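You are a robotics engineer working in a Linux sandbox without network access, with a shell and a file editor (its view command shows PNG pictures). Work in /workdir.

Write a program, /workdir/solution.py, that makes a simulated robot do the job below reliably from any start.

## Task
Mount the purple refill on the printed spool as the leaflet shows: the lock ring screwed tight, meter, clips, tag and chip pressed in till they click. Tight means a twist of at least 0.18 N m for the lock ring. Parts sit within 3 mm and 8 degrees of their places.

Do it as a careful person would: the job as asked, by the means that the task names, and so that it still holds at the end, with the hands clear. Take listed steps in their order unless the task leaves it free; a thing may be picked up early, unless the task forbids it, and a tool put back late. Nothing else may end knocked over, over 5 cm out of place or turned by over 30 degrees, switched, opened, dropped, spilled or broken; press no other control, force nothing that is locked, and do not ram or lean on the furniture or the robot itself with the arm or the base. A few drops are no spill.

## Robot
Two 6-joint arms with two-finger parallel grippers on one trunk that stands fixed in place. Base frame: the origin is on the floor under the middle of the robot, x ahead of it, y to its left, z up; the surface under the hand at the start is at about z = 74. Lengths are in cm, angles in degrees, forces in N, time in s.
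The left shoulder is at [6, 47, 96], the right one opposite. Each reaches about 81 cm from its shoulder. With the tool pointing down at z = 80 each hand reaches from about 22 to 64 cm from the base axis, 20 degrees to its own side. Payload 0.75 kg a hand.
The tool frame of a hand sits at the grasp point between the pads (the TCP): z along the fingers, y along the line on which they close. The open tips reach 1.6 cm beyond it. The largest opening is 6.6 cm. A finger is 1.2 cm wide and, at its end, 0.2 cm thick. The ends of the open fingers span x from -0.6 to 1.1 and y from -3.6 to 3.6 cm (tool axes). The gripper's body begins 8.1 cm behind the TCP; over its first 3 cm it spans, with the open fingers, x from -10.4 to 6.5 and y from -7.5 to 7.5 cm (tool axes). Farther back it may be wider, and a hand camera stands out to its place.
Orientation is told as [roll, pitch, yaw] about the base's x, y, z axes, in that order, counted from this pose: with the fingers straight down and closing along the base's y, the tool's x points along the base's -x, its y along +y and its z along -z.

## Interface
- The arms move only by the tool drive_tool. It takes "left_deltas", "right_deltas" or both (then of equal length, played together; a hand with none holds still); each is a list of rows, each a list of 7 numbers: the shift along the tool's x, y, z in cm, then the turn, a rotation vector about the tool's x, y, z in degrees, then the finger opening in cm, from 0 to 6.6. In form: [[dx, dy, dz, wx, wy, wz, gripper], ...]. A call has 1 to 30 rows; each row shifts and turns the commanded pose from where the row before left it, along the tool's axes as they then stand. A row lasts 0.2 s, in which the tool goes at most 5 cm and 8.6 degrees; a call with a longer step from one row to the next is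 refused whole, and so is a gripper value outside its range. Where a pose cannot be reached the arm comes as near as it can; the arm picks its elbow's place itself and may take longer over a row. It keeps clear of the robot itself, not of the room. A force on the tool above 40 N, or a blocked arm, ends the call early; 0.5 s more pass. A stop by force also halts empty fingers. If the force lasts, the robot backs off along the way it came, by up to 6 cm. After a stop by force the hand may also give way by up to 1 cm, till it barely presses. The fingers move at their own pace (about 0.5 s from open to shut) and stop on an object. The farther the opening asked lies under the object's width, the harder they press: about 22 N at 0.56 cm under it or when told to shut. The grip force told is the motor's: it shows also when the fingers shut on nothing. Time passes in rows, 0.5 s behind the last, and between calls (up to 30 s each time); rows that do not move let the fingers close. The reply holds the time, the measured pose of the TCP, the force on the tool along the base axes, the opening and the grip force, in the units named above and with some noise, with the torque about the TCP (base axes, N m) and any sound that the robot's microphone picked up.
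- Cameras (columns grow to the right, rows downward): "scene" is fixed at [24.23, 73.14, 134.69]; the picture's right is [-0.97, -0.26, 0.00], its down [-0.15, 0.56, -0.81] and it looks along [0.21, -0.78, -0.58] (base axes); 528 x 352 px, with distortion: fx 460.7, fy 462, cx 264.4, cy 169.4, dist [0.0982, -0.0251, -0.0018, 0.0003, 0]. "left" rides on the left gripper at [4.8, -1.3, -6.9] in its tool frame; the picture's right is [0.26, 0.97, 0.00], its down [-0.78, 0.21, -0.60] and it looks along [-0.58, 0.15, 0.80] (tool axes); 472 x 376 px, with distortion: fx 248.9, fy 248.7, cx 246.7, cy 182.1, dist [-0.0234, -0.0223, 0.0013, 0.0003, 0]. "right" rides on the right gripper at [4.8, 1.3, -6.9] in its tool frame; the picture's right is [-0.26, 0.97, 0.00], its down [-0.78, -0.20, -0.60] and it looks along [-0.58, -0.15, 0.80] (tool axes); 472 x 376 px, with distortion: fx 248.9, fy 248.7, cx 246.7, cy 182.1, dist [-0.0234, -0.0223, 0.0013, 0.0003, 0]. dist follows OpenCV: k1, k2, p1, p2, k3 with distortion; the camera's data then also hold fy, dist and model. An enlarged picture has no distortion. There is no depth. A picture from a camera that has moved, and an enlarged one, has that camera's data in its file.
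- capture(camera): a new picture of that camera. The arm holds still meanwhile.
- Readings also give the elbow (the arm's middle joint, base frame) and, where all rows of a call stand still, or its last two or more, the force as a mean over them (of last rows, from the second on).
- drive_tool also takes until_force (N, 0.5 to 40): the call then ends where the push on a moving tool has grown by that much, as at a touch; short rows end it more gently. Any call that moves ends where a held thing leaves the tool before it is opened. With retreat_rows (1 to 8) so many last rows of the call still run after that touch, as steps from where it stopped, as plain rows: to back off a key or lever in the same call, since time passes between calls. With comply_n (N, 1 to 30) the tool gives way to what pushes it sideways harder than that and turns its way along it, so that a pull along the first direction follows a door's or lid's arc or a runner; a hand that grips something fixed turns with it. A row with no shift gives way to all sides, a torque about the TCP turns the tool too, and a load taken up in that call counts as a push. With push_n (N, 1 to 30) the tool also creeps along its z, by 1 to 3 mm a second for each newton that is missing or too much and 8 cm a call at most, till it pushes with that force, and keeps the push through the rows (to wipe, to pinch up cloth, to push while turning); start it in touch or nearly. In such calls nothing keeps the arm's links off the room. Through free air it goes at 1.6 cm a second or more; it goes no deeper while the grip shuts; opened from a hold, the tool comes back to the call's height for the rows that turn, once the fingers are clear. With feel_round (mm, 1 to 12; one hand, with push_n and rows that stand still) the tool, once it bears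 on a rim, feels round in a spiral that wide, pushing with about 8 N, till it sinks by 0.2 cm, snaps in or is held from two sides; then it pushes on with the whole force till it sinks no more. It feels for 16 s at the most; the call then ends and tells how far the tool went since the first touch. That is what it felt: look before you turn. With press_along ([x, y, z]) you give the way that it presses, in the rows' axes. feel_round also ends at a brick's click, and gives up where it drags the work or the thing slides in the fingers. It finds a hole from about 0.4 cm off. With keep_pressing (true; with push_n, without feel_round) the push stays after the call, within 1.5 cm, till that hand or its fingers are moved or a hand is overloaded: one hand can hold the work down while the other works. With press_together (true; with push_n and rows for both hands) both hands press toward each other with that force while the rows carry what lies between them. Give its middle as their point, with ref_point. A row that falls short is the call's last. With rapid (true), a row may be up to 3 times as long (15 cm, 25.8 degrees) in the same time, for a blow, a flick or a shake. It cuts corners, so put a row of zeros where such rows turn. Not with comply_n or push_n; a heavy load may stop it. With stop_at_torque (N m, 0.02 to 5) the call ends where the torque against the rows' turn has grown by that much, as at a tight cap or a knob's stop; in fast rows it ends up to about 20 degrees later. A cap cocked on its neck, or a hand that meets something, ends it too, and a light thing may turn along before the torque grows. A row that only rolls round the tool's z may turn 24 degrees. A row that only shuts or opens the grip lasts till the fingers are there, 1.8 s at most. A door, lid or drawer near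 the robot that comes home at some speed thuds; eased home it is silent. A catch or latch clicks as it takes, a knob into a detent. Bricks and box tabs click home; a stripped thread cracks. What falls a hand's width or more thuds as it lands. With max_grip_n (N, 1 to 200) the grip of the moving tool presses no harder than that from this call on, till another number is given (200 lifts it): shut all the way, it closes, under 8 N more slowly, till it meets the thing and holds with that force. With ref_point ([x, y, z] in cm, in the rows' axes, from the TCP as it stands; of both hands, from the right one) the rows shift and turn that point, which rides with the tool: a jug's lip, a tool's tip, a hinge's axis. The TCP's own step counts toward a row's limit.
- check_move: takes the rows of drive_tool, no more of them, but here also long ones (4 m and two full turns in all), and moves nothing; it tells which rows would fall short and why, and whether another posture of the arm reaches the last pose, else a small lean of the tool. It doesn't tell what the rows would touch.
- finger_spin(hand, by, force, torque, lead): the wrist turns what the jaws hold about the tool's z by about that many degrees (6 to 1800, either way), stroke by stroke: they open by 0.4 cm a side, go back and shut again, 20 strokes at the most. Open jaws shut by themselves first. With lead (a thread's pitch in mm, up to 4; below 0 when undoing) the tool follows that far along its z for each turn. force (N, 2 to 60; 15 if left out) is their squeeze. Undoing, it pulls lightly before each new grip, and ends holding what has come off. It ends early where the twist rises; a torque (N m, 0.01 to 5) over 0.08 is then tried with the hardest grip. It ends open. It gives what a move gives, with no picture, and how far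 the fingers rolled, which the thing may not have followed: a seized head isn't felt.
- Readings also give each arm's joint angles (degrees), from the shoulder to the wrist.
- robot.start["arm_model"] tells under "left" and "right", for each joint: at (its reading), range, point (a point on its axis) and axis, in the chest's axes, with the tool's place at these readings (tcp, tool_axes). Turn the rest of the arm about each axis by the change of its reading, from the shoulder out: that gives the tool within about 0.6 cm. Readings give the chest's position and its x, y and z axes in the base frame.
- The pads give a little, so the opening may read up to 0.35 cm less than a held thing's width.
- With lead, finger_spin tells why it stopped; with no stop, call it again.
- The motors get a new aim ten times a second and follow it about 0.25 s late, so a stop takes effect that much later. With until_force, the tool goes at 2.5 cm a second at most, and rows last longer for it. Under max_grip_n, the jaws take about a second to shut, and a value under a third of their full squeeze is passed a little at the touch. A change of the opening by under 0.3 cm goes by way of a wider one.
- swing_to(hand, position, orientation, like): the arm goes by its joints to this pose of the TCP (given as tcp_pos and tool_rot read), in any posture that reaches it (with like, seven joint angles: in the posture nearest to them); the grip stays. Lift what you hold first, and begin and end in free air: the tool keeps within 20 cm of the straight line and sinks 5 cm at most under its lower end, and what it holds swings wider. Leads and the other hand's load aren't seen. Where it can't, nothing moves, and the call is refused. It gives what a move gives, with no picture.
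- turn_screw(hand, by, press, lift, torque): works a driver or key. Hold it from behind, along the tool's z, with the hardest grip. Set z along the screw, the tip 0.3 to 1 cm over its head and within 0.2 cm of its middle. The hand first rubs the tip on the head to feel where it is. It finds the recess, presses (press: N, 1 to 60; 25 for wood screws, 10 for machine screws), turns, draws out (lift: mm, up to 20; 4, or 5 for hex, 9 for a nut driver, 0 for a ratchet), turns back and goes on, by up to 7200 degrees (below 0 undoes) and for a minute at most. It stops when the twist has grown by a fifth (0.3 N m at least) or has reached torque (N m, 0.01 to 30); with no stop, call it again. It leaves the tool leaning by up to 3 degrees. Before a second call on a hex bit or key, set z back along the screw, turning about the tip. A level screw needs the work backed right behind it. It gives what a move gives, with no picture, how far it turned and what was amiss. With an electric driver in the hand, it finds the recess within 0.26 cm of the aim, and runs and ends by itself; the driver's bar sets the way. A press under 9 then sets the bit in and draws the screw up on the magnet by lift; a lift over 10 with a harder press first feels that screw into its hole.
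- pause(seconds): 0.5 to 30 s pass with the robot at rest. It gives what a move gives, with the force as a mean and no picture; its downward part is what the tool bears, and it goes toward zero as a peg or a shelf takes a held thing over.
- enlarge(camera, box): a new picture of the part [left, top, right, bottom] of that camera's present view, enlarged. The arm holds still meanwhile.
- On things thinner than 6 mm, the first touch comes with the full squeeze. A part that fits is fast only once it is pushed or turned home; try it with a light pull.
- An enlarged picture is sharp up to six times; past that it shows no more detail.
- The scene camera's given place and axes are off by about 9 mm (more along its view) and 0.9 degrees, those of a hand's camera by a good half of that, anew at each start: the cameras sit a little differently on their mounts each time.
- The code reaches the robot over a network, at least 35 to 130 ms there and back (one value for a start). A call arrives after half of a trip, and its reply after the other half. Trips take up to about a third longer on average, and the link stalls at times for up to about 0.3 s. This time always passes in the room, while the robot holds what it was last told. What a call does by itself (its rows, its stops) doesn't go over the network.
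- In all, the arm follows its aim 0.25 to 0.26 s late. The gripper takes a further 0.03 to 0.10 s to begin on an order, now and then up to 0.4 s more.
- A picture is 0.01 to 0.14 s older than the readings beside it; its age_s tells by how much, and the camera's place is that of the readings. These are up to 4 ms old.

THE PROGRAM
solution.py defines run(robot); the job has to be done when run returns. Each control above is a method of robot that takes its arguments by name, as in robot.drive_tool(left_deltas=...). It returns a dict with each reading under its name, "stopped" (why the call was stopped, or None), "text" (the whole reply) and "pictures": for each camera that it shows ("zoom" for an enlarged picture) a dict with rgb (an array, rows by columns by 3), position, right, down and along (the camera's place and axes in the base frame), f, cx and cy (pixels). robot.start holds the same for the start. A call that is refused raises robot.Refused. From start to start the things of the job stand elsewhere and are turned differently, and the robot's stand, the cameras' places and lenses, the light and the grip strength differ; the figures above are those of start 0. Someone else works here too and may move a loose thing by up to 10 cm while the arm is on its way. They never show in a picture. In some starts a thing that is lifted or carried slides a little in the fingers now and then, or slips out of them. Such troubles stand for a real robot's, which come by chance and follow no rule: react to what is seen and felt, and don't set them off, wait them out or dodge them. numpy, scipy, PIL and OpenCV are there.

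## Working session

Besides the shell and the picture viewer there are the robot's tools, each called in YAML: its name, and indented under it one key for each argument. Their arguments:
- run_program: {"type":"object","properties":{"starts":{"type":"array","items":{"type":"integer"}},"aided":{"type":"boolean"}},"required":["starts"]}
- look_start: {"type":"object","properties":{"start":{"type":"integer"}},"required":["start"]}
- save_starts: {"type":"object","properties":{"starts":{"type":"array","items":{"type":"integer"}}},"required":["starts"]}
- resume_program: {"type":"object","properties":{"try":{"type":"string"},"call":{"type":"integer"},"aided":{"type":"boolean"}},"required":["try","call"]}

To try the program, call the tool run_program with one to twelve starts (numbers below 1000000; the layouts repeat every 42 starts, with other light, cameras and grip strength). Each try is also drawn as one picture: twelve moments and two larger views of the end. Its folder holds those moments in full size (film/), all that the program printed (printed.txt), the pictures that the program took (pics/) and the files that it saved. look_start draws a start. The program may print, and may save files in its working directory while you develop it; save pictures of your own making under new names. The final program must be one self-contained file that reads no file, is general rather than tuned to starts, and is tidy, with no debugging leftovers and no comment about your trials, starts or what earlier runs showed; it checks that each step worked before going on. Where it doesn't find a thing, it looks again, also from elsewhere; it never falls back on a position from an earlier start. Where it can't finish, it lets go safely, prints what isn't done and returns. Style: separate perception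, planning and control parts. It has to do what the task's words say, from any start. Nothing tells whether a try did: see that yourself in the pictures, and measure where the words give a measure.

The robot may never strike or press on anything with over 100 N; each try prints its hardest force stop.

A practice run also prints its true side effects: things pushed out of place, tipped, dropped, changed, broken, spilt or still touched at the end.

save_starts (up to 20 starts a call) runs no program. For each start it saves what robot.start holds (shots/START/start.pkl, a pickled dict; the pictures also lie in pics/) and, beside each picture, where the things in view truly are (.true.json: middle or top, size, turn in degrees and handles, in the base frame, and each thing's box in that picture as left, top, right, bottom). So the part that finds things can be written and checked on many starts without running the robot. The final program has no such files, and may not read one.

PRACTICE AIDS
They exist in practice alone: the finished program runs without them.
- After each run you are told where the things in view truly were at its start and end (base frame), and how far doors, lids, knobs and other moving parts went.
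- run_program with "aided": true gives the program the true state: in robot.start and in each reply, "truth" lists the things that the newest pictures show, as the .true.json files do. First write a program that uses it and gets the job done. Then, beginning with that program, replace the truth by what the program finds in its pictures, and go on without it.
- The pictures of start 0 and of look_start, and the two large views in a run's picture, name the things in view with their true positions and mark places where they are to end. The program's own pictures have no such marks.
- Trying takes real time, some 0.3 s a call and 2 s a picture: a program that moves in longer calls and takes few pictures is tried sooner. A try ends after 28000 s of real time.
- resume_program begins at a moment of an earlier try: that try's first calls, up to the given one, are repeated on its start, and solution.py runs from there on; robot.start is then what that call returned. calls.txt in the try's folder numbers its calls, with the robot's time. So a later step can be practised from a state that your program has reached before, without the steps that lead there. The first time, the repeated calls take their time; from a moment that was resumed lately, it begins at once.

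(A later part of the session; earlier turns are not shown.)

run_program:
  starts: [52,53,55,56,57,58,60,61,63,64]
  aided: true

```text
start 52: the program ran to its end; ended at 759 s after 576 calls; force stops 0; side effects: none; picture: runs/040_start52/film.png
truly, at the start (base frame, cm): spool hub middle [47.5, 12.7, 77.5], turned 135.0 degrees; refill coil middle [49.5, 30.9, 76.1], turned 83.0 degrees; spool flange middle [51.6, -6.1, 74.6], turned 94.0 degrees; desiccant pod middle [32.2, 16.0, 76.8], turned 23.0 degrees; lock ring middle [26.9, 2.4, 74.6], turned -94.0 degrees; humidity meter middle [28.2, 37.0, 74.8], turned -142.0 degrees; filament clip middle [31.2, -3.8, 74.6], turned 89.0 degrees; filament clip middle [34.7, -8.0, 74.6], turned 135.0 degrees; material tag middle [38.4, -13.6, 74.6], turned 54.0 degrees; colour chip middle [33.4, 2.0, 74.6], turned 120.0 degrees; blue pulley middle [42.0, 43.0, 74.8], turned 90.0 degrees; leaflet middle [72.7, 10.6, 87.3], turned -83.0 degrees; brown mailer right inner wall middle [37.3, 52.9, 74.1], turned to -0.0 degrees (shut 90.0, open 0.0)
truly, at the end (base frame, cm): spool hub middle [47.1, 13.6, 77.5], turned -92.0 degrees; refill coil middle [47.2, 13.6, 76.5], turned 156.0 degrees; spool flange middle [47.1, 13.6, 79.2], turned -92.0 degrees; desiccant pod middle [47.1, 13.5, 77.2], turned -10.0 degrees; lock ring middle [47.1, 13.6, 80.4], turned 109.0 degrees; humidity meter middle [47.1, 13.6, 81.2], turned 88.0 degrees; filament clip middle [46.9, 7.3, 79.7], turned 87.0 degrees; filament clip middle [47.3, 19.9, 79.7], turned 88.0 degrees; material tag middle [42.5, 13.8, 79.6], turned 88.0 degrees; colour chip middle [51.7, 13.5, 79.6], turned 178.0 degrees; blue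 pulley middle [42.0, 43.0, 74.8], turned 90.0 degrees; brown mailer right inner wall middle [37.3, 52.9, 74.1], turned to -0.0 degrees (shut 90.0, open 0.0); brown mailer right wall top middle [37.3, 56.2, 74.1], turned to -0.0 degrees (shut 90.0, open 0.0); brown mailer right front ear middle [29.2, 60.8, 74.1], turned to -0.0 degrees (shut 90.0, open 0.0); brown mailer right outer wall middle [37.3, 59.6, 74.1], turned to -0.0 degrees (shut 90.0, open 0.0); brown mailer right back ear middle [45.3, 60.8, 74.1], turned to 0.0 degrees (shut 90.0, open 0.0)
truly, parts that move: brown mailer right inner wall turns from 90 (shut) to 0 (open) degrees: -0 at the start, -0 to -0 on the way, -0 at the end; brown mailer right wall top turns from 90 (shut) to 0 (open) degrees: -0 at the start, -0 to -0 on the way, -0 at the end; brown mailer right back ear turns from 90 (shut) to 0 (open) degrees: 0 at the start, 0 to 0 on the way, 0 at the end; brown mailer right outer wall turns from 90 (shut) to 0 (open) degrees: -0 at the start, -0 to -0 on the way, -0 at the end; brown mailer right lid wing turns from 90 (shut) to 0 (open) degrees: 0 at the start, 0 to 0 on the way, 0 at the end; brown mailer right front ear turns from 90 (shut) to 0 (open) degrees: -0 at the start, -0 to -0 on the way, -0 at the end
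#576 The refill is mounted.
t=759 calls=576

start 53: the program ran to its end; ended at 854 s after 598 calls; force stops 0; side effects: none; picture: runs/040_start53/film.png
truly, at the start (base frame, cm): spool hub middle [51.4, 16.4, 77.5], turned -68.0 degrees; refill coil middle [47.1, 35.8, 76.1], turned 155.0 degrees; spool flange middle [45.4, -2.5, 74.6], turned 5.0 degrees; desiccant pod middle [33.7, 29.3, 76.8], turned -56.0 degrees; lock ring middle [32.3, 8.4, 74.6], turned -111.0 degrees; humidity meter middle [33.5, 18.3, 74.8], turned -12.0 degrees; filament clip middle [25.7, 12.4, 74.6], turned 147.0 degrees; filament clip middle [27.0, -0.4, 74.6], turned -107.0 degrees; material tag middle [32.2, 1.5, 74.6], turned 39.0 degrees; colour chip middle [34.6, -3.7, 74.6], turned -60.0 degrees; blue pulley middle [42.0, 48.0, 74.8], turned 90.0 degrees; folded blue t-shirt middle [60.0, -29.8, 77.1], turned -89.0 degrees
truly, at the end (base frame, cm): spool hub middle [45.6, 21.4, 77.5], turned -79.0 degrees; refill coil middle [45.6, 21.3, 76.5], turned 89.0 degrees; spool flange middle [45.6, 21.4, 79.2], turned -79.0 degrees; desiccant pod middle [45.6, 21.3, 77.2], turned -90.0 degrees; lock ring middle [45.6, 21.4, 80.4], turned -147.0 degrees; humidity meter middle [45.6, 21.4, 81.2], turned -80.0 degrees; filament clip middle [46.8, 15.2, 79.7], turned 100.0 degrees; filament clip middle [44.5, 27.6, 79.7], turned -80.0 degrees; material tag middle [41.1, 20.6, 79.6], turned 100.0 degrees; colour chip middle [50.2, 22.3, 79.6], turned 10.0 degrees; blue pulley middle [42.0, 48.0, 74.8], turned 90.0 degrees; brown mailer right inner wall middle [37.3, 57.9, 74.1], turned to -0.0 degrees (shut 90.0, open 0.0); brown mailer right wall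 top middle [37.3, 61.2, 74.1], turned to -0.0 degrees (shut 90.0, open 0.0); brown mailer right front ear middle [29.2, 65.8, 74.1], turned to -0.0 degrees (shut 90.0, open 0.0); brown mailer right outer wall middle [37.3, 64.6, 74.1], turned to -0.0 degrees (shut 90.0, open 0.0); folded blue t-shirt middle [60.0, -29.8, 77.1], turned -89.0 degrees
truly, parts that move: brown mailer right inner wall turns from 90 (shut) to 0 (open) degrees: -0 at the start, -0 to -0 on the way, -0 at the end; brown mailer right wall top turns from 90 (shut) to 0 (open) degrees: -0 at the start, -0 to -0 on the way, -0 at the end; brown mailer right outer wall turns from 90 (shut) to 0 (open) degrees: -0 at the start, -0 to -0 on the way, -0 at the end; brown mailer right back ear turns from 90 (shut) to 0 (open) degrees: 0 at the start, 0 to 0 on the way, 0 at the end; brown mailer right front ear turns from 90 (shut) to 0 (open) degrees: -0 at the start, -0 to -0 on the way, -0 at the end; brown mailer right lid wing turns from 90 (shut) to 0 (open) degrees: 0 at the start, 0 to 0 on the way, 0 at the end
#598 The refill is mounted.
t=854 calls=598

start 55: the program ran to its end; ended at 721 s after 547 calls; force stops 0; side effects: none; picture: runs/040_start55/film.png
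truly, at the start (base frame, cm): spool hub middle [52.1, 22.8, 77.5], turned -90.0 degrees; refill coil middle [53.7, 39.3, 76.1], turned -26.0 degrees; spool flange middle [46.8, 4.1, 74.6], turned -75.0 degrees; desiccant pod middle [30.3, 39.7, 76.8], turned 52.0 degrees; lock ring middle [31.0, 9.0, 74.6], turned -71.0 degrees; humidity meter middle [32.7, 47.9, 74.8], turned -128.0 degrees; filament clip middle [26.0, 33.2, 74.6], turned 82.0 degrees; filament clip middle [29.8, 18.6, 74.6], turned 170.0 degrees; material tag middle [30.3, 1.8, 74.6], turned -23.0 degrees; colour chip middle [42.3, 18.6, 74.6], turned 50.0 degrees; blue pulley middle [42.0, 53.0, 74.8], turned 90.0 degrees; folded blue t-shirt middle [60.0, -24.8, 77.1], turned -89.0 degrees; folded blue t-shirt middle [60.8, -24.3, 75.0], turned -91.0 degrees; brown mailer right inner wall middle [37.3, 62.9, 74.1], turned to -0.0 degrees (shut 90.0, open 0.0)
truly, at the end (base frame, cm): spool hub middle [51.9, 24.1, 77.5], turned 80.0 degrees; refill coil middle [52.0, 24.1, 76.5], turned 147.0 degrees; spool flange middle [51.9, 24.1, 79.2], turned 79.0 degrees; desiccant pod middle [51.9, 24.1, 77.2], turned 12.0 degrees; lock ring middle [51.9, 24.1, 80.4], turned 131.0 degrees; humidity meter middle [51.9, 24.1, 81.2], turned -101.0 degrees; filament clip middle [53.1, 30.3, 79.7], turned 79.0 degrees; filament clip middle [50.8, 17.9, 79.7], turned -101.0 degrees; material tag middle [56.5, 23.3, 79.6], turned 80.0 degrees; colour chip middle [47.4, 24.9, 79.6], turned 79.0 degrees; blue pulley middle [42.0, 53.0, 74.8], turned 90.0 degrees; brown mailer right inner wall middle [37.3, 62.9, 74.1], turned to -0.0 degrees (shut 90.0, open 0.0); brown mailer right wall top middle [37.3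, 66.2, 74.1], turned to -0.0 degrees (shut 90.0, open 0.0); brown mailer right front ear middle [29.2, 70.8, 74.1], turned to -0.0 degrees (shut 90.0, open 0.0); brown mailer right outer wall middle [37.3, 69.6, 74.1], turned to -0.0 degrees (shut 90.0, open 0.0); folded blue t-shirt middle [60.0, -24.8, 77.1], turned -89.0 degrees
truly, parts that move: brown mailer right inner wall turns from 90 (shut) to 0 (open) degrees: -0 at the start, -0 to -0 on the way, -0 at the end; brown mailer right wall top turns from 90 (shut) to 0 (open) degrees: -0 at the start, -0 to -0 on the way, -0 at the end; brown mailer right outer wall turns from 90 (shut) to 0 (open) degrees: -0 at the start, -0 to -0 on the way, -0 at the end; brown mailer right back ear turns from 90 (shut) to 0 (open) degrees: 0 at the start, 0 to 0 on the way, 0 at the end; brown mailer right front ear turns from 90 (shut) to 0 (open) degrees: -0 at the start, -0 to -0 on the way, -0 at the end; brown mailer right lid wing turns from 90 (shut) to 0 (open) degrees: 0 at the start, 0 to 0 on the way, 0 at the end
#397 Trouble with the clip: the clip is not where it was.
#547 The refill is mounted.
t=721 calls=547

start 56: the program ran to its end; ended at 838 s after 632 calls; force stops 0; side effects: none; picture: runs/040_start56/film.png
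truly, at the start (base frame, cm): spool hub middle [48.3, 0.2, 77.5], turned -85.0 degrees; refill coil middle [50.9, 17.3, 76.1], turned 81.0 degrees; spool flange middle [44.9, -16.8, 74.6], turned -89.0 degrees; desiccant pod middle [27.3, 5.6, 76.8], turned -19.0 degrees; lock ring middle [28.8, -2.7, 74.6], turned -94.0 degrees; humidity meter middle [34.1, 18.3, 74.8], turned -39.0 degrees; filament clip middle [41.2, 21.6, 74.6], turned 96.0 degrees; filament clip middle [37.8, 7.2, 74.6], turned -26.0 degrees; material tag middle [31.3, -15.9, 74.6], turned 46.0 degrees; colour chip middle [31.4, -9.6, 74.6], turned 142.0 degrees; blue pulley middle [42.0, 33.0, 74.8], turned 90.0 degrees; brown mailer right inner wall middle [37.3, 42.9, 74.1], turned to -0.0 degrees (shut 90.0, open 0.0); leaflet middle [71.0, 13.1, 87.3], turned -95.0 degrees; brown mailer right wall top middle [37.3, 46.2, 74.1], turned to -0.0 degrees (shut 90.0, open 0.0); brown mailer right outer wall middle [37.3, 49.6, 74.1], turned to -0.0 degrees (shut 90.0, open 0.0); brown mailer right back ear middle [45.4, 50.8, 74.1], turned to 0.0 degrees (shut 90.0, open 0.0)
truly, at the end (base frame, cm): spool hub middle [38.4, 4.1, 77.5], turned -42.0 degrees; refill coil middle [38.5, 4.1, 76.5], turned 84.0 degrees; spool flange middle [38.4, 4.1, 79.2], turned -42.0 degrees; desiccant pod middle [38.3, 4.2, 77.2], turned -16.0 degrees; lock ring middle [38.4, 4.1, 80.4], turned -96.0 degrees; humidity meter middle [38.4, 4.1, 81.2], turned -43.0 degrees; filament clip middle [33.8, 8.4, 79.7], turned 137.0 degrees; filament clip middle [43.1, -0.1, 79.7], turned -43.0 degrees; material tag middle [35.3, 0.7, 79.6], turned -42.0 degrees; colour chip middle [41.5, 7.5, 79.6], turned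 48.0 degrees; brown mailer right inner wall middle [37.3, 42.9, 74.1], turned to -0.0 degrees (shut 90.0, open 0.0); brown mailer right wall top middle [37.3, 46.2, 74.1], turned to -0.0 degrees (shut 90.0, open 0.0); brown mailer right front ear middle [29.2, 50.8, 74.1], turned to -0.0 degrees (shut 90.0, open 0.0); blue pulley middle [42.0, 33.0, 74.8], turned 90.0 degrees; brown mailer right outer wall middle [37.3, 49.6, 74.1], turned to -0.0 degrees (shut 90.0, open 0.0); brown mailer right back ear middle [45.4, 50.8, 74.1], turned to 0.0 degrees (shut 90.0, open 0.0)
truly, parts that move: brown mailer right inner wall turns from 90 (shut) to 0 (open) degrees: -0 at the start, -0 to -0 on the way, -0 at the end; brown mailer right wall top turns from 90 (shut) to 0 (open) degrees: -0 at the start, -0 to -0 on the way, -0 at the end; brown mailer right outer wall turns from 90 (shut) to 0 (open) degrees: -0 at the start, -0 to -0 on the way, -0 at the end; brown mailer right back ear turns from 90 (shut) to 0 (open) degrees: 0 at the start, 0 to 0 on the way, 0 at the end; brown mailer right front ear turns from 90 (shut) to 0 (open) degrees: -0 at the start, -0 to -0 on the way, -0 at the end; brown mailer right lid wing turns from 90 (shut) to 0 (open) degrees: 0 at the start, 0 to 0 on the way, 0 at the end
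#515 Trouble with the tag: the tag is not where it was.
#632 The refill is mounted.
t=838 calls=632

start 57: the program ran to its end; ended at 787 s after 574 calls; force stops 0; side effects: none; picture: runs/040_start57/film.png
truly, at the start (base frame, cm): spool hub middle [48.4, 17.5, 77.5], turned -97.0 degrees; refill coil middle [41.7, 33.4, 76.1], turned -97.0 degrees; spool flange middle [45.4, -1.4, 74.6], turned -19.0 degrees; desiccant pod middle [29.3, 24.3, 76.8], turned -101.0 degrees; lock ring middle [31.3, 12.8, 74.6], turned -70.0 degrees; humidity meter middle [30.9, 48.8, 74.8], turned -135.0 degrees; filament clip middle [34.9, 21.2, 74.6], turned -37.0 degrees; filament clip middle [30.6, -3.8, 74.6], turned 91.0 degrees; material tag middle [27.9, 0.7, 74.6], turned -135.0 degrees; colour chip middle [32.9, 1.6, 74.6], turned -132.0 degrees; blue pulley middle [42.0, 48.0, 74.8], turned 90.0 degrees; brown mailer right inner wall middle [37.3, 57.9, 74.1], turned to -0.0 degrees (shut 90.0, open 0.0)
truly, at the end (base frame, cm): spool hub middle [48.8, 18.9, 77.5], turned 155.0 degrees; refill coil middle [48.8, 18.9, 76.5], turned 150.0 degrees; spool flange middle [48.8, 18.9, 79.2], turned 155.0 degrees; desiccant pod middle [48.8, 18.9, 77.2], turned -65.0 degrees; lock ring middle [48.8, 18.9, 80.4], turned 135.0 degrees; humidity meter middle [48.8, 18.9, 81.2], turned 155.0 degrees; filament clip middle [43.1, 21.6, 79.7], turned -26.0 degrees; filament clip middle [54.5, 16.3, 79.7], turned 155.0 degrees; material tag middle [50.7, 23.1, 79.6], turned 155.0 degrees; colour chip middle [46.9, 14.7, 79.6], turned 155.0 degrees; blue pulley middle [42.0, 48.0, 74.8], turned 90.0 degrees; brown mailer right inner wall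 middle [37.3, 57.9, 74.1], turned to -0.0 degrees (shut 90.0, open 0.0); brown mailer right wall top middle [37.3, 61.2, 74.1], turned to -0.0 degrees (shut 90.0, open 0.0); brown mailer right front ear middle [29.2, 65.8, 74.1], turned to -0.0 degrees (shut 90.0, open 0.0); brown mailer right outer wall middle [37.3, 64.6, 74.1], turned to -0.0 degrees (shut 90.0, open 0.0); folded blue t-shirt middle [60.0, -29.8, 77.1], turned -89.0 degrees
truly, parts that move: brown mailer right inner wall turns from 90 (shut) to 0 (open) degrees: -0 at the start, -0 to -0 on the way, -0 at the end; brown mailer right wall top turns from 90 (shut) to 0 (open) degrees: -0 at the start, -0 to -0 on the way, -0 at the end; brown mailer right outer wall turns from 90 (shut) to 0 (open) degrees: -0 at the start, -0 to -0 on the way, -0 at the end; brown mailer right front ear turns from 90 (shut) to 0 (open) degrees: -0 at the start, -0 to -0 on the way, -0 at the end; brown mailer right back ear turns from 90 (shut) to 0 (open) degrees: 0 at the start, 0 to 0 on the way, 0 at the end
#574 The refill is mounted.
t=787 calls=574

start 58: the program ran to its end; ended at 1125 s after 788 calls; force stops 0; side effects: none; picture: runs/040_start58/film.png
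truly, at the start (base frame, cm): spool hub middle [47.5, 11.2, 77.5], turned -88.0 degrees; refill coil middle [52.6, 30.5, 76.1], turned -114.0 degrees; spool flange middle [48.7, -6.3, 74.6], turned 81.0 degrees; desiccant pod middle [38.9, 28.0, 76.8], turned -55.0 degrees; lock ring middle [29.5, 2.4, 74.6], turned -78.0 degrees; humidity meter middle [30.1, 25.9, 74.8], turned 92.0 degrees; filament clip middle [26.9, -5.5, 74.6], turned -8.0 degrees; filament clip middle [32.6, 33.5, 74.6], turned 126.0 degrees; material tag middle [31.4, -9.2, 74.6], turned 166.0 degrees; colour chip middle [36.8, -6.8, 74.6], turned -29.0 degrees; blue pulley middle [42.0, 43.0, 74.8], turned 90.0 degrees
truly, at the end (base frame, cm): spool hub middle [36.4, 16.7, 77.5], turned 140.0 degrees; refill coil middle [36.4, 16.6, 76.5], turned 102.0 degrees; spool flange middle [36.4, 16.7, 79.2], turned 140.0 degrees; desiccant pod middle [36.5, 16.6, 77.2], turned -79.0 degrees; lock ring middle [36.4, 16.7, 80.4], turned 134.0 degrees; humidity meter middle [36.4, 16.7, 81.2], turned 140.0 degrees; filament clip middle [41.3, 12.7, 79.7], turned -41.0 degrees; filament clip middle [31.5, 20.7, 79.7], turned 141.0 degrees; material tag middle [39.3, 20.2, 79.6], turned 140.0 degrees; colour chip middle [33.5, 13.1, 79.6], turned 141.0 degrees; blue pulley middle [42.0, 43.0, 74.8], turned 90.0 degrees; brown mailer right inner wall middle [37.3, 52.9, 74.1], turned to -0.0 degrees (shut 90.0, open 0.0); brown mailer right wall top middle [37.3, 56.2, 74.1], turned to -0.0 degrees (shut 90.0, open 0.0); brown mailer right front ear middle [29.2, 60.8, 74.1], turned to -0.0 degrees (shut 90.0, open 0.0); brown mailer right outer wall middle [37.3, 59.6, 74.1], turned to -0.0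 degrees (shut 90.0, open 0.0); brown mailer right back ear middle [45.4, 60.8, 74.1], turned to 0.0 degrees (shut 90.0, open 0.0)
truly, parts that move: brown mailer right inner wall turns from 90 (shut) to 0 (open) degrees: -0 at the start, -0 to -0 on the way, -0 at the end; brown mailer right wall top turns from 90 (shut) to 0 (open) degrees: -0 at the start, -0 to -0 on the way, -0 at the end; brown mailer right outer wall turns from 90 (shut) to 0 (open) degrees: -0 at the start, -0 to -0 on the way, -0 at the end; brown mailer right back ear turns from 90 (shut) to 0 (open) degrees: 0 at the start, 0 to 0 on the way, 0 at the end; brown mailer right front ear turns from 90 (shut) to 0 (open) degrees: -0 at the start, -0 to -0 on the way, -0 at the end; brown mailer right lid wing turns from 90 (shut) to 0 (open) degrees: 0 at the start, 0 to 0 on the way, 0 at the end
#126 Trouble with the coil: the coil slipped out of the fingers.
#732 Trouble with the chip: the chip does not go on.
#788 The refill is mounted.
t=1124 calls=788

start 60: the program ran to its end; ended at 870 s after 637 calls; force stops 0; side effects: none; picture: runs/040_start60/film.png
truly, at the start (base frame, cm): spool hub middle [53.6, 2.1, 77.5], turned -96.0 degrees; refill coil middle [50.3, 20.2, 76.1], turned 42.0 degrees; spool flange middle [54.3, -18.1, 74.6], turned -67.0 degrees; desiccant pod middle [31.6, 11.1, 76.8], turned 70.0 degrees; lock ring middle [36.6, -1.1, 74.6], turned -87.0 degrees; humidity meter middle [31.9, 23.1, 74.8], turned 28.0 degrees; filament clip middle [38.3, 9.8, 74.6], turned -52.0 degrees; filament clip middle [32.9, -24.2, 74.6], turned 97.0 degrees; material tag middle [40.0, -15.1, 74.6], turned -155.0 degrees; colour chip middle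 [41.4, -22.8, 74.6], turned -137.0 degrees; blue pulley middle [47.0, 33.0, 74.8], turned 90.0 degrees; folded blue t-shirt middle [65.0, -44.8, 77.1], turned -89.0 degrees; folded blue t-shirt middle [65.8, -44.3, 75.0], turned -91.0 degrees; brown mailer right inner wall middle [42.3, 42.9, 74.1], turned to -0.0 degrees (shut 90.0, open 0.0); brown mailer right wall top middle [42.3, 46.2, 74.1], turned to -0.0 degrees (shut 90.0, open 0.0)
truly, at the end (base frame, cm): spool hub middle [34.9, -4.5, 77.5], turned -68.0 degrees; refill coil middle [34.9, -4.5, 76.5], turned -13.0 degrees; spool flange middle [34.9, -4.5, 79.2], turned -68.0 degrees; desiccant pod middle [34.8, -4.6, 77.2], turned 77.0 degrees; lock ring middle [34.9, -4.5, 80.4], turned -62.0 degrees; humidity meter middle [34.9, -4.5, 81.2], turned -69.0 degrees; filament clip middle [32.5, 1.4, 79.7], turned -69.0 degrees; filament clip middle [37.2, -10.3, 79.7], turned 111.0 degrees; material tag middle [30.6, -6.2, 79.6], turned 112.0 degrees; colour chip middle [39.1, -2.8, 79.6], turned -158.0 degrees; brown mailer right front ear middle [34.2, 50.8, 74.1], turned to -0.0 degrees (shut 90.0, open 0.0); brown mailer right inner wall middle [42.3, 42.9, 74.1], turned to -0.0 degrees (shut 90.0, open 0.0); brown mailer right wall top middle [42.3, 46.2, 74.1], turned to -0.0 degrees (shut 90.0, open 0.0); brown mailer right outer wall middle [42.3, 49.6, 74.1], turned to -0.0 degrees (shut 90.0, open 0.0); blue pulley middle [47.0, 33.0, 74.8], turned 90.0 degrees; brown mailer front wall middle [34.1, 61.5, 74.1], turned to 0.0 degrees (shut 90.0, open 0.0)
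truly, parts that move: brown mailer right inner wall turns from 90 (shut) to 0 (open) degrees: -0 at the start, -0 to -0 on the way, -0 at the end; brown mailer right wall top turns from 90 (shut) to 0 (open) degrees: -0 at the start, -0 to -0 on the way, -0 at the end; brown mailer right outer wall turns from 90 (shut) to 0 (open) degrees: -0 at the start, -0 to -0 on the way, -0 at the end; brown mailer right front ear turns from 90 (shut) to 0 (open) degrees: -0 at the start, -0 to -0 on the way, -0 at the end; brown mailer right back ear turns from 90 (shut) to 0 (open) degrees: 0 at the start, 0 to 0 on the way, 0 at the end; brown mailer front wall turns from 90 (shut) to 0 (open) degrees: 0 at the start, 0 to 0 on the way, 0 at the end; brown mailer right lid wing turns from 90 (shut) to 0 (open) degrees: 0 at the start, 0 to 0 on the way, 0 at the end
#177 Trouble with the flange: the flange is not where it was.
#637 The refill is mounted.
t=870 calls=637

start 61: the program ran to its end; ended at 908 s after 678 calls; force stops 0; side effects: none; picture: runs/040_start61/film.png
truly, at the start (base frame, cm): spool hub middle [44.7, 10.4, 77.5], turned 87.0 degrees; refill coil middle [49.2, 27.4, 76.1], turned 21.0 degrees; spool flange middle [48.0, -7.5, 74.6], turned -65.0 degrees; desiccant pod middle [29.7, -11.7, 76.8], turned 41.0 degrees; lock ring middle [30.4, 1.1, 74.6], turned -117.0 degrees; humidity meter middle [31.1, 30.9, 74.8], turned -160.0 degrees; filament clip middle [57.0, 8.6, 74.6], turned -54.0 degrees; filament clip middle [32.7, 43.6, 74.6], turned -62.0 degrees; material tag middle [26.1, 20.2, 74.6], turned -48.0 degrees; colour chip middle [32.0, -5.3, 74.6], turned -171.0 degrees; blue pulley middle [42.0, 43.0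, 74.8], turned 90.0 degrees; brown mailer right inner wall middle [37.3, 52.9, 74.1], turned to -0.0 degrees (shut 90.0, open 0.0); brown mailer right wall top middle [37.3, 56.2, 74.1], turned to -0.0 degrees (shut 90.0, open 0.0); leaflet middle [72.2, 14.7, 87.3], turned -84.0 degrees; brown mailer right outer wall middle [37.3, 59.6, 74.1], turned to -0.0 degrees (shut 90.0, open 0.0); brown mailer right front ear middle [29.2, 60.8, 74.1], turned to -0.0 degrees (shut 90.0, open 0.0)
truly, at the end (base frame, cm): spool hub middle [36.0, 14.8, 77.5], turned -116.0 degrees; refill coil middle [36.0, 14.9, 76.5], turned 114.0 degrees; spool flange middle [36.0, 14.8, 79.2], turned -116.0 degrees; lock ring middle [36.0, 14.8, 80.4], turned 11.0 degrees; humidity meter middle [36.0, 14.8, 81.2], turned -116.0 degrees; filament clip middle [33.3, 9.1, 79.7], turned 64.0 degrees; filament clip middle [38.8, 20.5, 79.7], turned -116.0 degrees; material tag middle [31.9, 16.8, 79.6], turned -116.0 degrees; colour chip middle [40.2, 12.8, 79.6], turned -116.0 degrees; blue pulley middle [42.0, 43.0, 74.8], turned 90.0 degrees; brown mailer right inner wall middle [37.3, 52.9, 74.1], turned to -0.0 degrees (shut 90.0, open 0.0); brown mailer right wall top middle [37.3, 56.2, 74.1], turned to -0.0 degrees (shut 90.0, open 0.0); brown mailer right front ear middle [29.2, 60.8, 74.1], turned to -0.0 degrees (shut 90.0, open 0.0); brown mailer right outer wall middle [37.3, 59.6, 74.1], turned to -0.0 degrees (shut 90.0, open 0.0); brown mailer right back ear middle [45.4, 60.8, 74.1], turned to 0.0 degrees (shut 90.0, open 0.0); folded blue t-shirt middle [60.0, -34.8, 77.1], turned -89.0 degrees
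truly, parts that move: brown mailer right inner wall turns from 90 (shut) to 0 (open) degrees: -0 at the start, -0 to -0 on the way, -0 at the end; brown mailer right wall top turns from 90 (shut) to 0 (open) degrees: -0 at the start, -0 to -0 on the way, -0 at the end; brown mailer right outer wall turns from 90 (shut) to 0 (open) degrees: -0 at the start, -0 to -0 on the way, -0 at the end; brown mailer right front ear turns from 90 (shut) to 0 (open) degrees: -0 at the start, -0 to -0 on the way, -0 at the end; brown mailer right back ear turns from 90 (shut) to 0 (open) degrees: 0 at the start, 0 to 0 on the way, 0 at the end
#175 Trouble with the flange: the flange is not where it was.
#213 Trouble with the flange: the hub is not where it was.
#678 The refill is mounted.
t=908 calls=678

start 63: the program ran to its end; ended at 915 s after 644 calls; force stops 0; side effects: none; picture: runs/040_start63/film.png
truly, at the start (base frame, cm): spool hub middle [48.6, 0.5, 77.5], turned 95.0 degrees; refill coil middle [50.3, 21.5, 76.1], turned -177.0 degrees; spool flange middle [45.2, -17.7, 74.6], turned 94.0 degrees; desiccant pod middle [40.1, 17.9, 76.8], turned 62.0 degrees; lock ring middle [31.0, -3.2, 74.6], turned -83.0 degrees; humidity meter middle [29.6, 23.7, 74.8], turned -178.0 degrees; filament clip middle [40.2, 11.6, 74.6], turned -177.0 degrees; filament clip middle [38.2, 24.8, 74.6], turned -123.0 degrees; material tag middle [33.2, 8.0, 74.6], turned -74.0 degrees; colour chip middle [25.4, -2.8, 74.6], turned -95.0 degrees; blue pulley middle [42.0, 33.0, 74.8], turned 90.0 degrees; brown mailer right inner wall middle [37.3, 42.9, 74.1], turned to -0.0 degrees (shut 90.0, open 0.0); brown mailer right wall top middle [37.3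, 46.2, 74.1], turned to -0.0 degrees (shut 90.0, open 0.0); leaflet middle [75.1, 10.7, 87.3], turned -85.0 degrees
truly, at the end (base frame, cm): spool hub middle [35.5, -3.5, 77.5], turned -109.0 degrees; refill coil middle [35.4, -3.6, 76.5], turned 64.0 degrees; spool flange middle [35.5, -3.5, 79.2], turned -109.0 degrees; desiccant pod middle [35.4, -3.5, 77.2], turned 42.0 degrees; lock ring middle [35.5, -3.5, 80.4], turned 140.0 degrees; humidity meter middle [35.5, -3.5, 81.2], turned -110.0 degrees; filament clip middle [33.5, -9.5, 79.7], turned -110.0 degrees; filament clip middle [37.6, 2.4, 79.7], turned -109.0 degrees; material tag middle [31.2, -2.0, 79.6], turned -109.0 degrees; colour chip middle [39.9, -5.0, 79.6], turned 162.0 degrees; brown mailer right inner wall middle [37.3, 42.9, 74.1], turned to -0.0 degrees (shut 90.0, open 0.0); brown mailer right front ear middle [29.2, 50.8, 74.1], turned to -0.0 degrees (shut 90.0, open 0.0); brown mailer right wall top middle [37.3, 46.2, 74.1], turned to -0.0 degrees (shut 90.0, open 0.0); blue pulley middle [42.0, 33.0, 74.8], turned 90.0 degrees; brown mailer right outer wall middle [37.3, 49.6, 74.1], turned to -0.0 degrees (shut 90.0, open 0.0); brown mailer right back ear middle [45.4, 50.8, 74.1], turned to 0.0 degrees (shut 90.0, open 0.0)
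truly, parts that move: brown mailer right inner wall turns from 90 (shut) to 0 (open) degrees: -0 at the start, -0 to -0 on the way, -0 at the end; brown mailer right wall top turns from 90 (shut) to 0 (open) degrees: -0 at the start, -0 to -0 on the way, -0 at the end; brown mailer right outer wall turns from 90 (shut) to 0 (open) degrees: -0 at the start, -0 to -0 on the way, -0 at the end; brown mailer right back ear turns from 90 (shut) to 0 (open) degrees: 0 at the start, 0 to 0 on the way, 0 at the end; brown mailer right front ear turns from 90 (shut) to 0 (open) degrees: -0 at the start, -0 to -0 on the way, -0 at the end; brown mailer right lid wing turns from 90 (shut) to 0 (open) degrees: 0 at the start, 0 to 0 on the way, 0 at the end
#111 Trouble with the hub: the hub is not where it was.
#644 The refill is mounted.
t=915 calls=644

start 64: the program ran to its end; ended at 752 s after 578 calls; force stops 0; side effects: none; picture: runs/040_start64/film.png
truly, at the start (base frame, cm): spool hub middle [49.4, 16.0, 77.5], turned -174.0 degrees; refill coil middle [52.2, 34.5, 76.1], turned -73.0 degrees; spool flange middle [48.1, -2.6, 74.6], turned -119.0 degrees; desiccant pod middle [31.1, 23.0, 76.8], turned 1.0 degrees; lock ring middle [28.9, 12.0, 74.6], turned -101.0 degrees; humidity meter middle [30.2, 47.4, 74.8], turned -44.0 degrees; filament clip middle [25.5, 34.7, 74.6], turned 99.0 degrees; filament clip middle [41.1, 37.5, 74.6], turned -134.0 degrees; material tag middle [34.1, -8.3, 74.6], turned -144.0 degrees; colour chip middle [33.2, -2.2, 74.6], turned -104.0 degrees; blue pulley middle [42.0, 48.0, 74.8], turned 90.0 degrees; leaflet middle [73.3, 22.0, 87.3], turned -91.0 degrees; brown mailer right inner wall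 middle [37.3, 57.9, 74.1], turned to -0.0 degrees (shut 90.0, open 0.0); folded blue t-shirt middle [60.0, -29.8, 77.1], turned -89.0 degrees; brown mailer right wall top middle [37.3, 61.2, 74.1], turned to -0.0 degrees (shut 90.0, open 0.0); folded blue t-shirt middle [60.8, -29.3, 75.0], turned -91.0 degrees
truly, at the end (base frame, cm): spool hub middle [43.3, 21.5, 77.5], turned 96.0 degrees; refill coil middle [43.4, 21.5, 76.5], turned -158.0 degrees; spool flange middle [43.3, 21.5, 79.2], turned 96.0 degrees; lock ring middle [43.3, 21.5, 80.4], turned -137.0 degrees; humidity meter middle [43.3, 21.5, 81.2], turned -84.0 degrees; filament clip middle [43.9, 15.3, 79.7], turned 96.0 degrees; filament clip middle [42.7, 27.8, 79.7], turned 96.0 degrees; material tag middle [47.9, 22.0, 79.6], turned -84.0 degrees; colour chip middle [38.7, 21.1, 79.6], turned 6.0 degrees; blue pulley middle [42.0, 48.0, 74.8], turned 90.0 degrees; brown mailer right inner wall middle [37.3, 57.9, 74.1], turned to -0.0 degrees (shut 90.0, open 0.0); brown mailer right wall top middle [37.3, 61.2, 74.1], turned to -0.0 degrees (shut 90.0, open 0.0); brown mailer right front ear middle [29.2, 65.8, 74.1], turned to -0.0 degrees (shut 90.0, open 0.0); brown mailer right outer wall middle [37.3, 64.6, 74.1], turned to -0.0 degrees (shut 90.0, open 0.0); folded blue t-shirt middle [60.0, -29.8, 77.1], turned -89.0 degrees; brown mailer right back ear middle [45.4, 65.8, 74.1], turned to 0.0 degrees (shut 90.0, open 0.0)
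truly, parts that move: brown mailer right inner wall turns from 90 (shut) to 0 (open) degrees: -0 at the start, -0 to -0 on the way, -0 at the end; brown mailer right wall top turns from 90 (shut) to 0 (open) degrees: -0 at the start, -0 to -0 on the way, -0 at the end; brown mailer right outer wall turns from 90 (shut) to 0 (open) degrees: -0 at the start, -0 to -0 on the way, -0 at the end; brown mailer right back ear turns from 90 (shut) to 0 (open) degrees: 0 at the start, 0 to 0 on the way, 0 at the end; brown mailer right front ear turns from 90 (shut) to 0 (open) degrees: -0 at the start, -0 to -0 on the way, -0 at the end; brown mailer right lid wing turns from 90 (shut) to 0 (open) degrees: 0 at the start, 0 to 0 on the way, 0 at the end
#578 The refill is mounted.
t=752 calls=578
```

```bash
cd /workdir; ls; ls runs | tail -20; wc -l src/*.py; cat dev/build.sh; cat dev/n.sh
```

```text
dev
pics
runs
shots
solution.py
src
start0
035_start45
035_start46
035_start47
035_start49
035_start50
035_start51
036_start44
037_start44
038_start49
039_start49
040_start52
040_start53
040_start55
040_start56
040_start57
040_start58
040_start60
040_start61
040_start63
040_start64
    7 src/00_head.py
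  162 src/10_geometry.py
   23 src/15_constants.py
  260 src/20_edges.py
  213 src/25_models.py
  136 src/27_finding.py
   66 src/30_calibration.py
  341 src/40_planning.py
  147 src/50_arm.py
  273 src/70_handling.py
  354 src/80_job.py
 1982 total
#!/bin/bash
# build.sh [extra files]: src/*.py plus extras -> solution.py
cd /workdir; cat src/*.py "$@" > solution.py; python -m py_compile solution.py && rm -rf __pycache__
#!/bin/bash
# n.sh run from to [grep -v pattern]
awk -v a=$2 -v b=$3 '{n=substr($1,2)+0} n>=a && n<=b' /workdir/runs/$1/notes.txt | grep -vE "${4:-^$}" | sed 's/  */ /g; s/\[ /[/g' | cut -c1-${W:-150}
```

```bash
cd /workdir; dev/n.sh 040_start58 660 760 'zzzz' | cut -c1-260 | head -150
```

```text
#660 press_in False
#664 check_hold chip s1.00 c0.54 (34.37 12.88 81.52 y-123.8 l0.3) [0. 0. 0. 0.03 -0.03 -0.03] T[0.27 0.28 0.02 y0 tilt1] open 1.27
#665 locate flange s0.69 c0.20 (36.66 16.80 78.66 y145.9 l0.2) T[0.26 0.30 0.06 y5 tilt0]
#667 descend [0.03 0.04 -0.14]
#668 check_hold chip s1.00 c0.54 (34.12 13.02 80.03 y-123.8 l0.4) [-0. -0.01 -0.01 -0.08 0.03 -0.04] T[0.32 0.32 0.03 y0 tilt1] open 1.27
#669 follow flange s0.78 c0.14 (36.70 16.83 78.65 y145.9 l0.2) [0.04 0.03 -0.02 0.02 -0.02 -0. ] T[0.30 0.32 0.05 y5 tilt0]
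#672 descend [-0.01 0.1 -0.1 ]
#674 lower 0.00 -> 0.26 [0.28 -0.44 -0.51 -1.03 0.07] F[-1.2 0.6 2.2]
#675 lean 6 J6 -97 Tz 0.08 z 81.13 F[-2.1 -0.7 11.6]
#676 lean 11 J6 -97 Tz -0.01 z 81.13 F[1. -3.3 16. ]
#677 press_in False
#681 check_hold chip s1.00 c0.56 (34.08 13.01 81.11 y-123.9 l0.6) [0. 0. 0. 0.02 0.01 0.05] T[0.29 0.31 0.01 y0 tilt1] open 1.27
#682 locate flange s0.67 c0.20 (36.65 16.80 78.66 y146.0 l0.1) T[0.25 0.30 0.06 y5 tilt0]
#684 descend [-0.07 0.12 -0.04]
#685 check_hold chip s1.00 c0.56 (34.01 13.11 80.13 y-124.3 l0.4) [-0. -0. -0. -0.04 -0.01 -0.08] T[0.31 0.30 0.03 y-0 tilt1] open 1.27
#686 follow flange s0.75 c0.15 (36.69 16.82 78.64 y146.0 l0.1) [0.04 0.02 -0.02 0.03 -0.01 0.02] T[0.29 0.32 0.04 y5 tilt0]
#688 descend [0.01 -0.07 0.02]
#689 lower 0.00 -> 0.25 [-0.03 -0.04 -0.32 0.1 -0.25] F[0.3 -0.3 7.1]
#690 lean 6 J6 -97 Tz 0.02 z 81.12 F[-0.3 -0.3 13.1]
#691 lean 11 J6 -97 Tz 0.01 z 81.11 F[-1.4 -2.6 22.3]
#692 lean 16 J6 -98 Tz 0.04 z 81.08 F[-0.9 -4.7 25.7]
#693 lean 22 J6 -97 Tz 0.01 z 81.02 F[-1. -5.3 32.8]
#694 press_in False
#698 check_hold chip s1.00 c0.79 (34.15 13.06 81.41 y-123.6 l2.4) [-0.02 -0.03 0.06 -2.31 0.69 -0.08] T[0.26 0.28 0.01 y-1 tilt3] open 1.30
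#699 locate flange s0.69 c0.19 (36.74 16.89 78.63 y146.1 l0.1) T[0.24 0.29 0.03 y5 tilt0]
#701 descend [0.05 -0.05 0.11]
#702 check_hold chip s1.00 c0.57 (34.23 13.02 80.25 y-124.0 l0.1) [-0. -0.01 -0. -0.27 0.09 -0.12] T[0.33 0.22 -0.05 y0 tilt1] open 1.27
#703 follow flange s0.71 c0.16 (36.77 16.92 78.62 y146.1 l0.1) [0.02 0.02 -0.01 0.02 -0.01 0.03] T[0.27 0.32 0.02 y5 tilt0]
#706 descend [0.07 -0.14 -0.12]
#708 lower 0.00 -> 0.25 [0.24 -0.22 -0.47 -0.42 0.47] F[0.9 -0.7 4.1]
#709 lean 6 J6 -93 Tz 0.06 z 81.09 F[0.9 -1.9 11.5]
#710 lean 11 J6 -93 Tz 0.08 z 81.05 F[-0.6 -0.8 16.6]
#711 lean 16 J6 -92 Tz 0.05 z 81.05 F[-2.8 -1.3 23.3]
#712 press_in False
#716 check_hold chip s1.00 c0.58 (34.35 13.10 81.21 y-123.4 l0.7) [-0.01 -0.01 0.01 -0.55 0.56 0.28] T[0.26 0.21 0.01 y-0 tilt1] open 1.27
#717 locate flange s0.63 c0.21 (36.72 16.90 78.64 y146.2 l0.1) T[0.22 0.30 0.04 y5 tilt0]
#719 descend [0.05 0.02 0.04]
#720 check_hold chip s1.00 c0.61 (34.22 13.11 80.19 y-123.6 l0.2) [0. 0. 0. -0.02 0.03 0.07] T[0.32 0.21 -0.01 y0 tilt0] open 1.27
#721 follow flange s0.71 c0.16 (36.77 16.92 78.62 y146.2 l0.1) [0.04 0.02 -0.02 0.02 -0.01 0.02] T[0.27 0.32 0.02 y5 tilt0]
#724 descend [-0.11 0.06 0.09]
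#726 lower 0.00 -> 0.25 [0.17 -0.07 -0.44 -0.55 0.33] F[-1.7 1.8 5.7]
#727 lean 6 J6 -92 Tz 0.02 z 81.08 F[-0.1 -1.8 11.3]
#728 lean 11 J6 -92 Tz 0.01 z 81.07 F[-2.3 -1.2 16.8]
#729 lean 16 J6 -92 Tz 0.04 z 81.05 F[-1.3 -2. 22.9]
#730 lean 22 J6 -92 Tz 0.00 z 80.98 F[-0.8 -4.1 28.9]
#731 press_in False
#732 PRINT Trouble with the chip: the chip does not go on.
#732 put_down rest
#738 check_hold chip s0.96 c0.74 (28.01 1.06 75.74 y-123.6 l1.8) [-0.01 -0.02 0.04 -1.57 1.01 0.1 ] T[0.32 0.28 0.04 y0 tilt2] open 1.27
#740 descend [-0.2 -0.06 0.11]
#743 locate chip s0.86 c1.00 (27.83 0.96 73.97 y-124.0 l0.1) T[0.33 0.26 -0.03 y0 tilt0]
#743 survey 
#747 identify flange s0.96 c0.94 (36.85 16.89 78.58 y141.2 l0.1) T[0.35 0.29 -0.02 y0 tilt0]
#747 identify flange s0.85 c0.93 (36.85 16.89 78.58 y-38.8 l0.1) T[0.35 0.29 -0.02 y-180 tilt0]
#749 locate flange s0.99 c0.58 (36.81 16.93 78.57 y141.2 l0.0) T[0.31 0.33 -0.03 y0 tilt0]
#749 locate flange s0.93 c0.55 (36.81 16.93 78.57 y-38.8 l0.1) T[0.31 0.33 -0.03 y-180 tilt0]
#751 take chip left final=True w=1.4 askew=0.0 from (28.00 0.85 76.17 y-34.0 l0.1) to (33.81 13.19 81.19 y-128.8 l0.0) t=1068
#754 locate chip s1.00 c1.00 (27.88 1.04 73.98 y-123.9 l0.3) T[0.38 0.33 -0.02 y0 tilt0]
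#756 locate chip s1.00 c1.00 (27.86 0.99 73.94 y-124.0 l0.1) T[0.36 0.29 -0.06 y0 tilt0]
#759 descend [-0.03 -0.04 -0.09]
#760 grab opening 1.27/1.40
```

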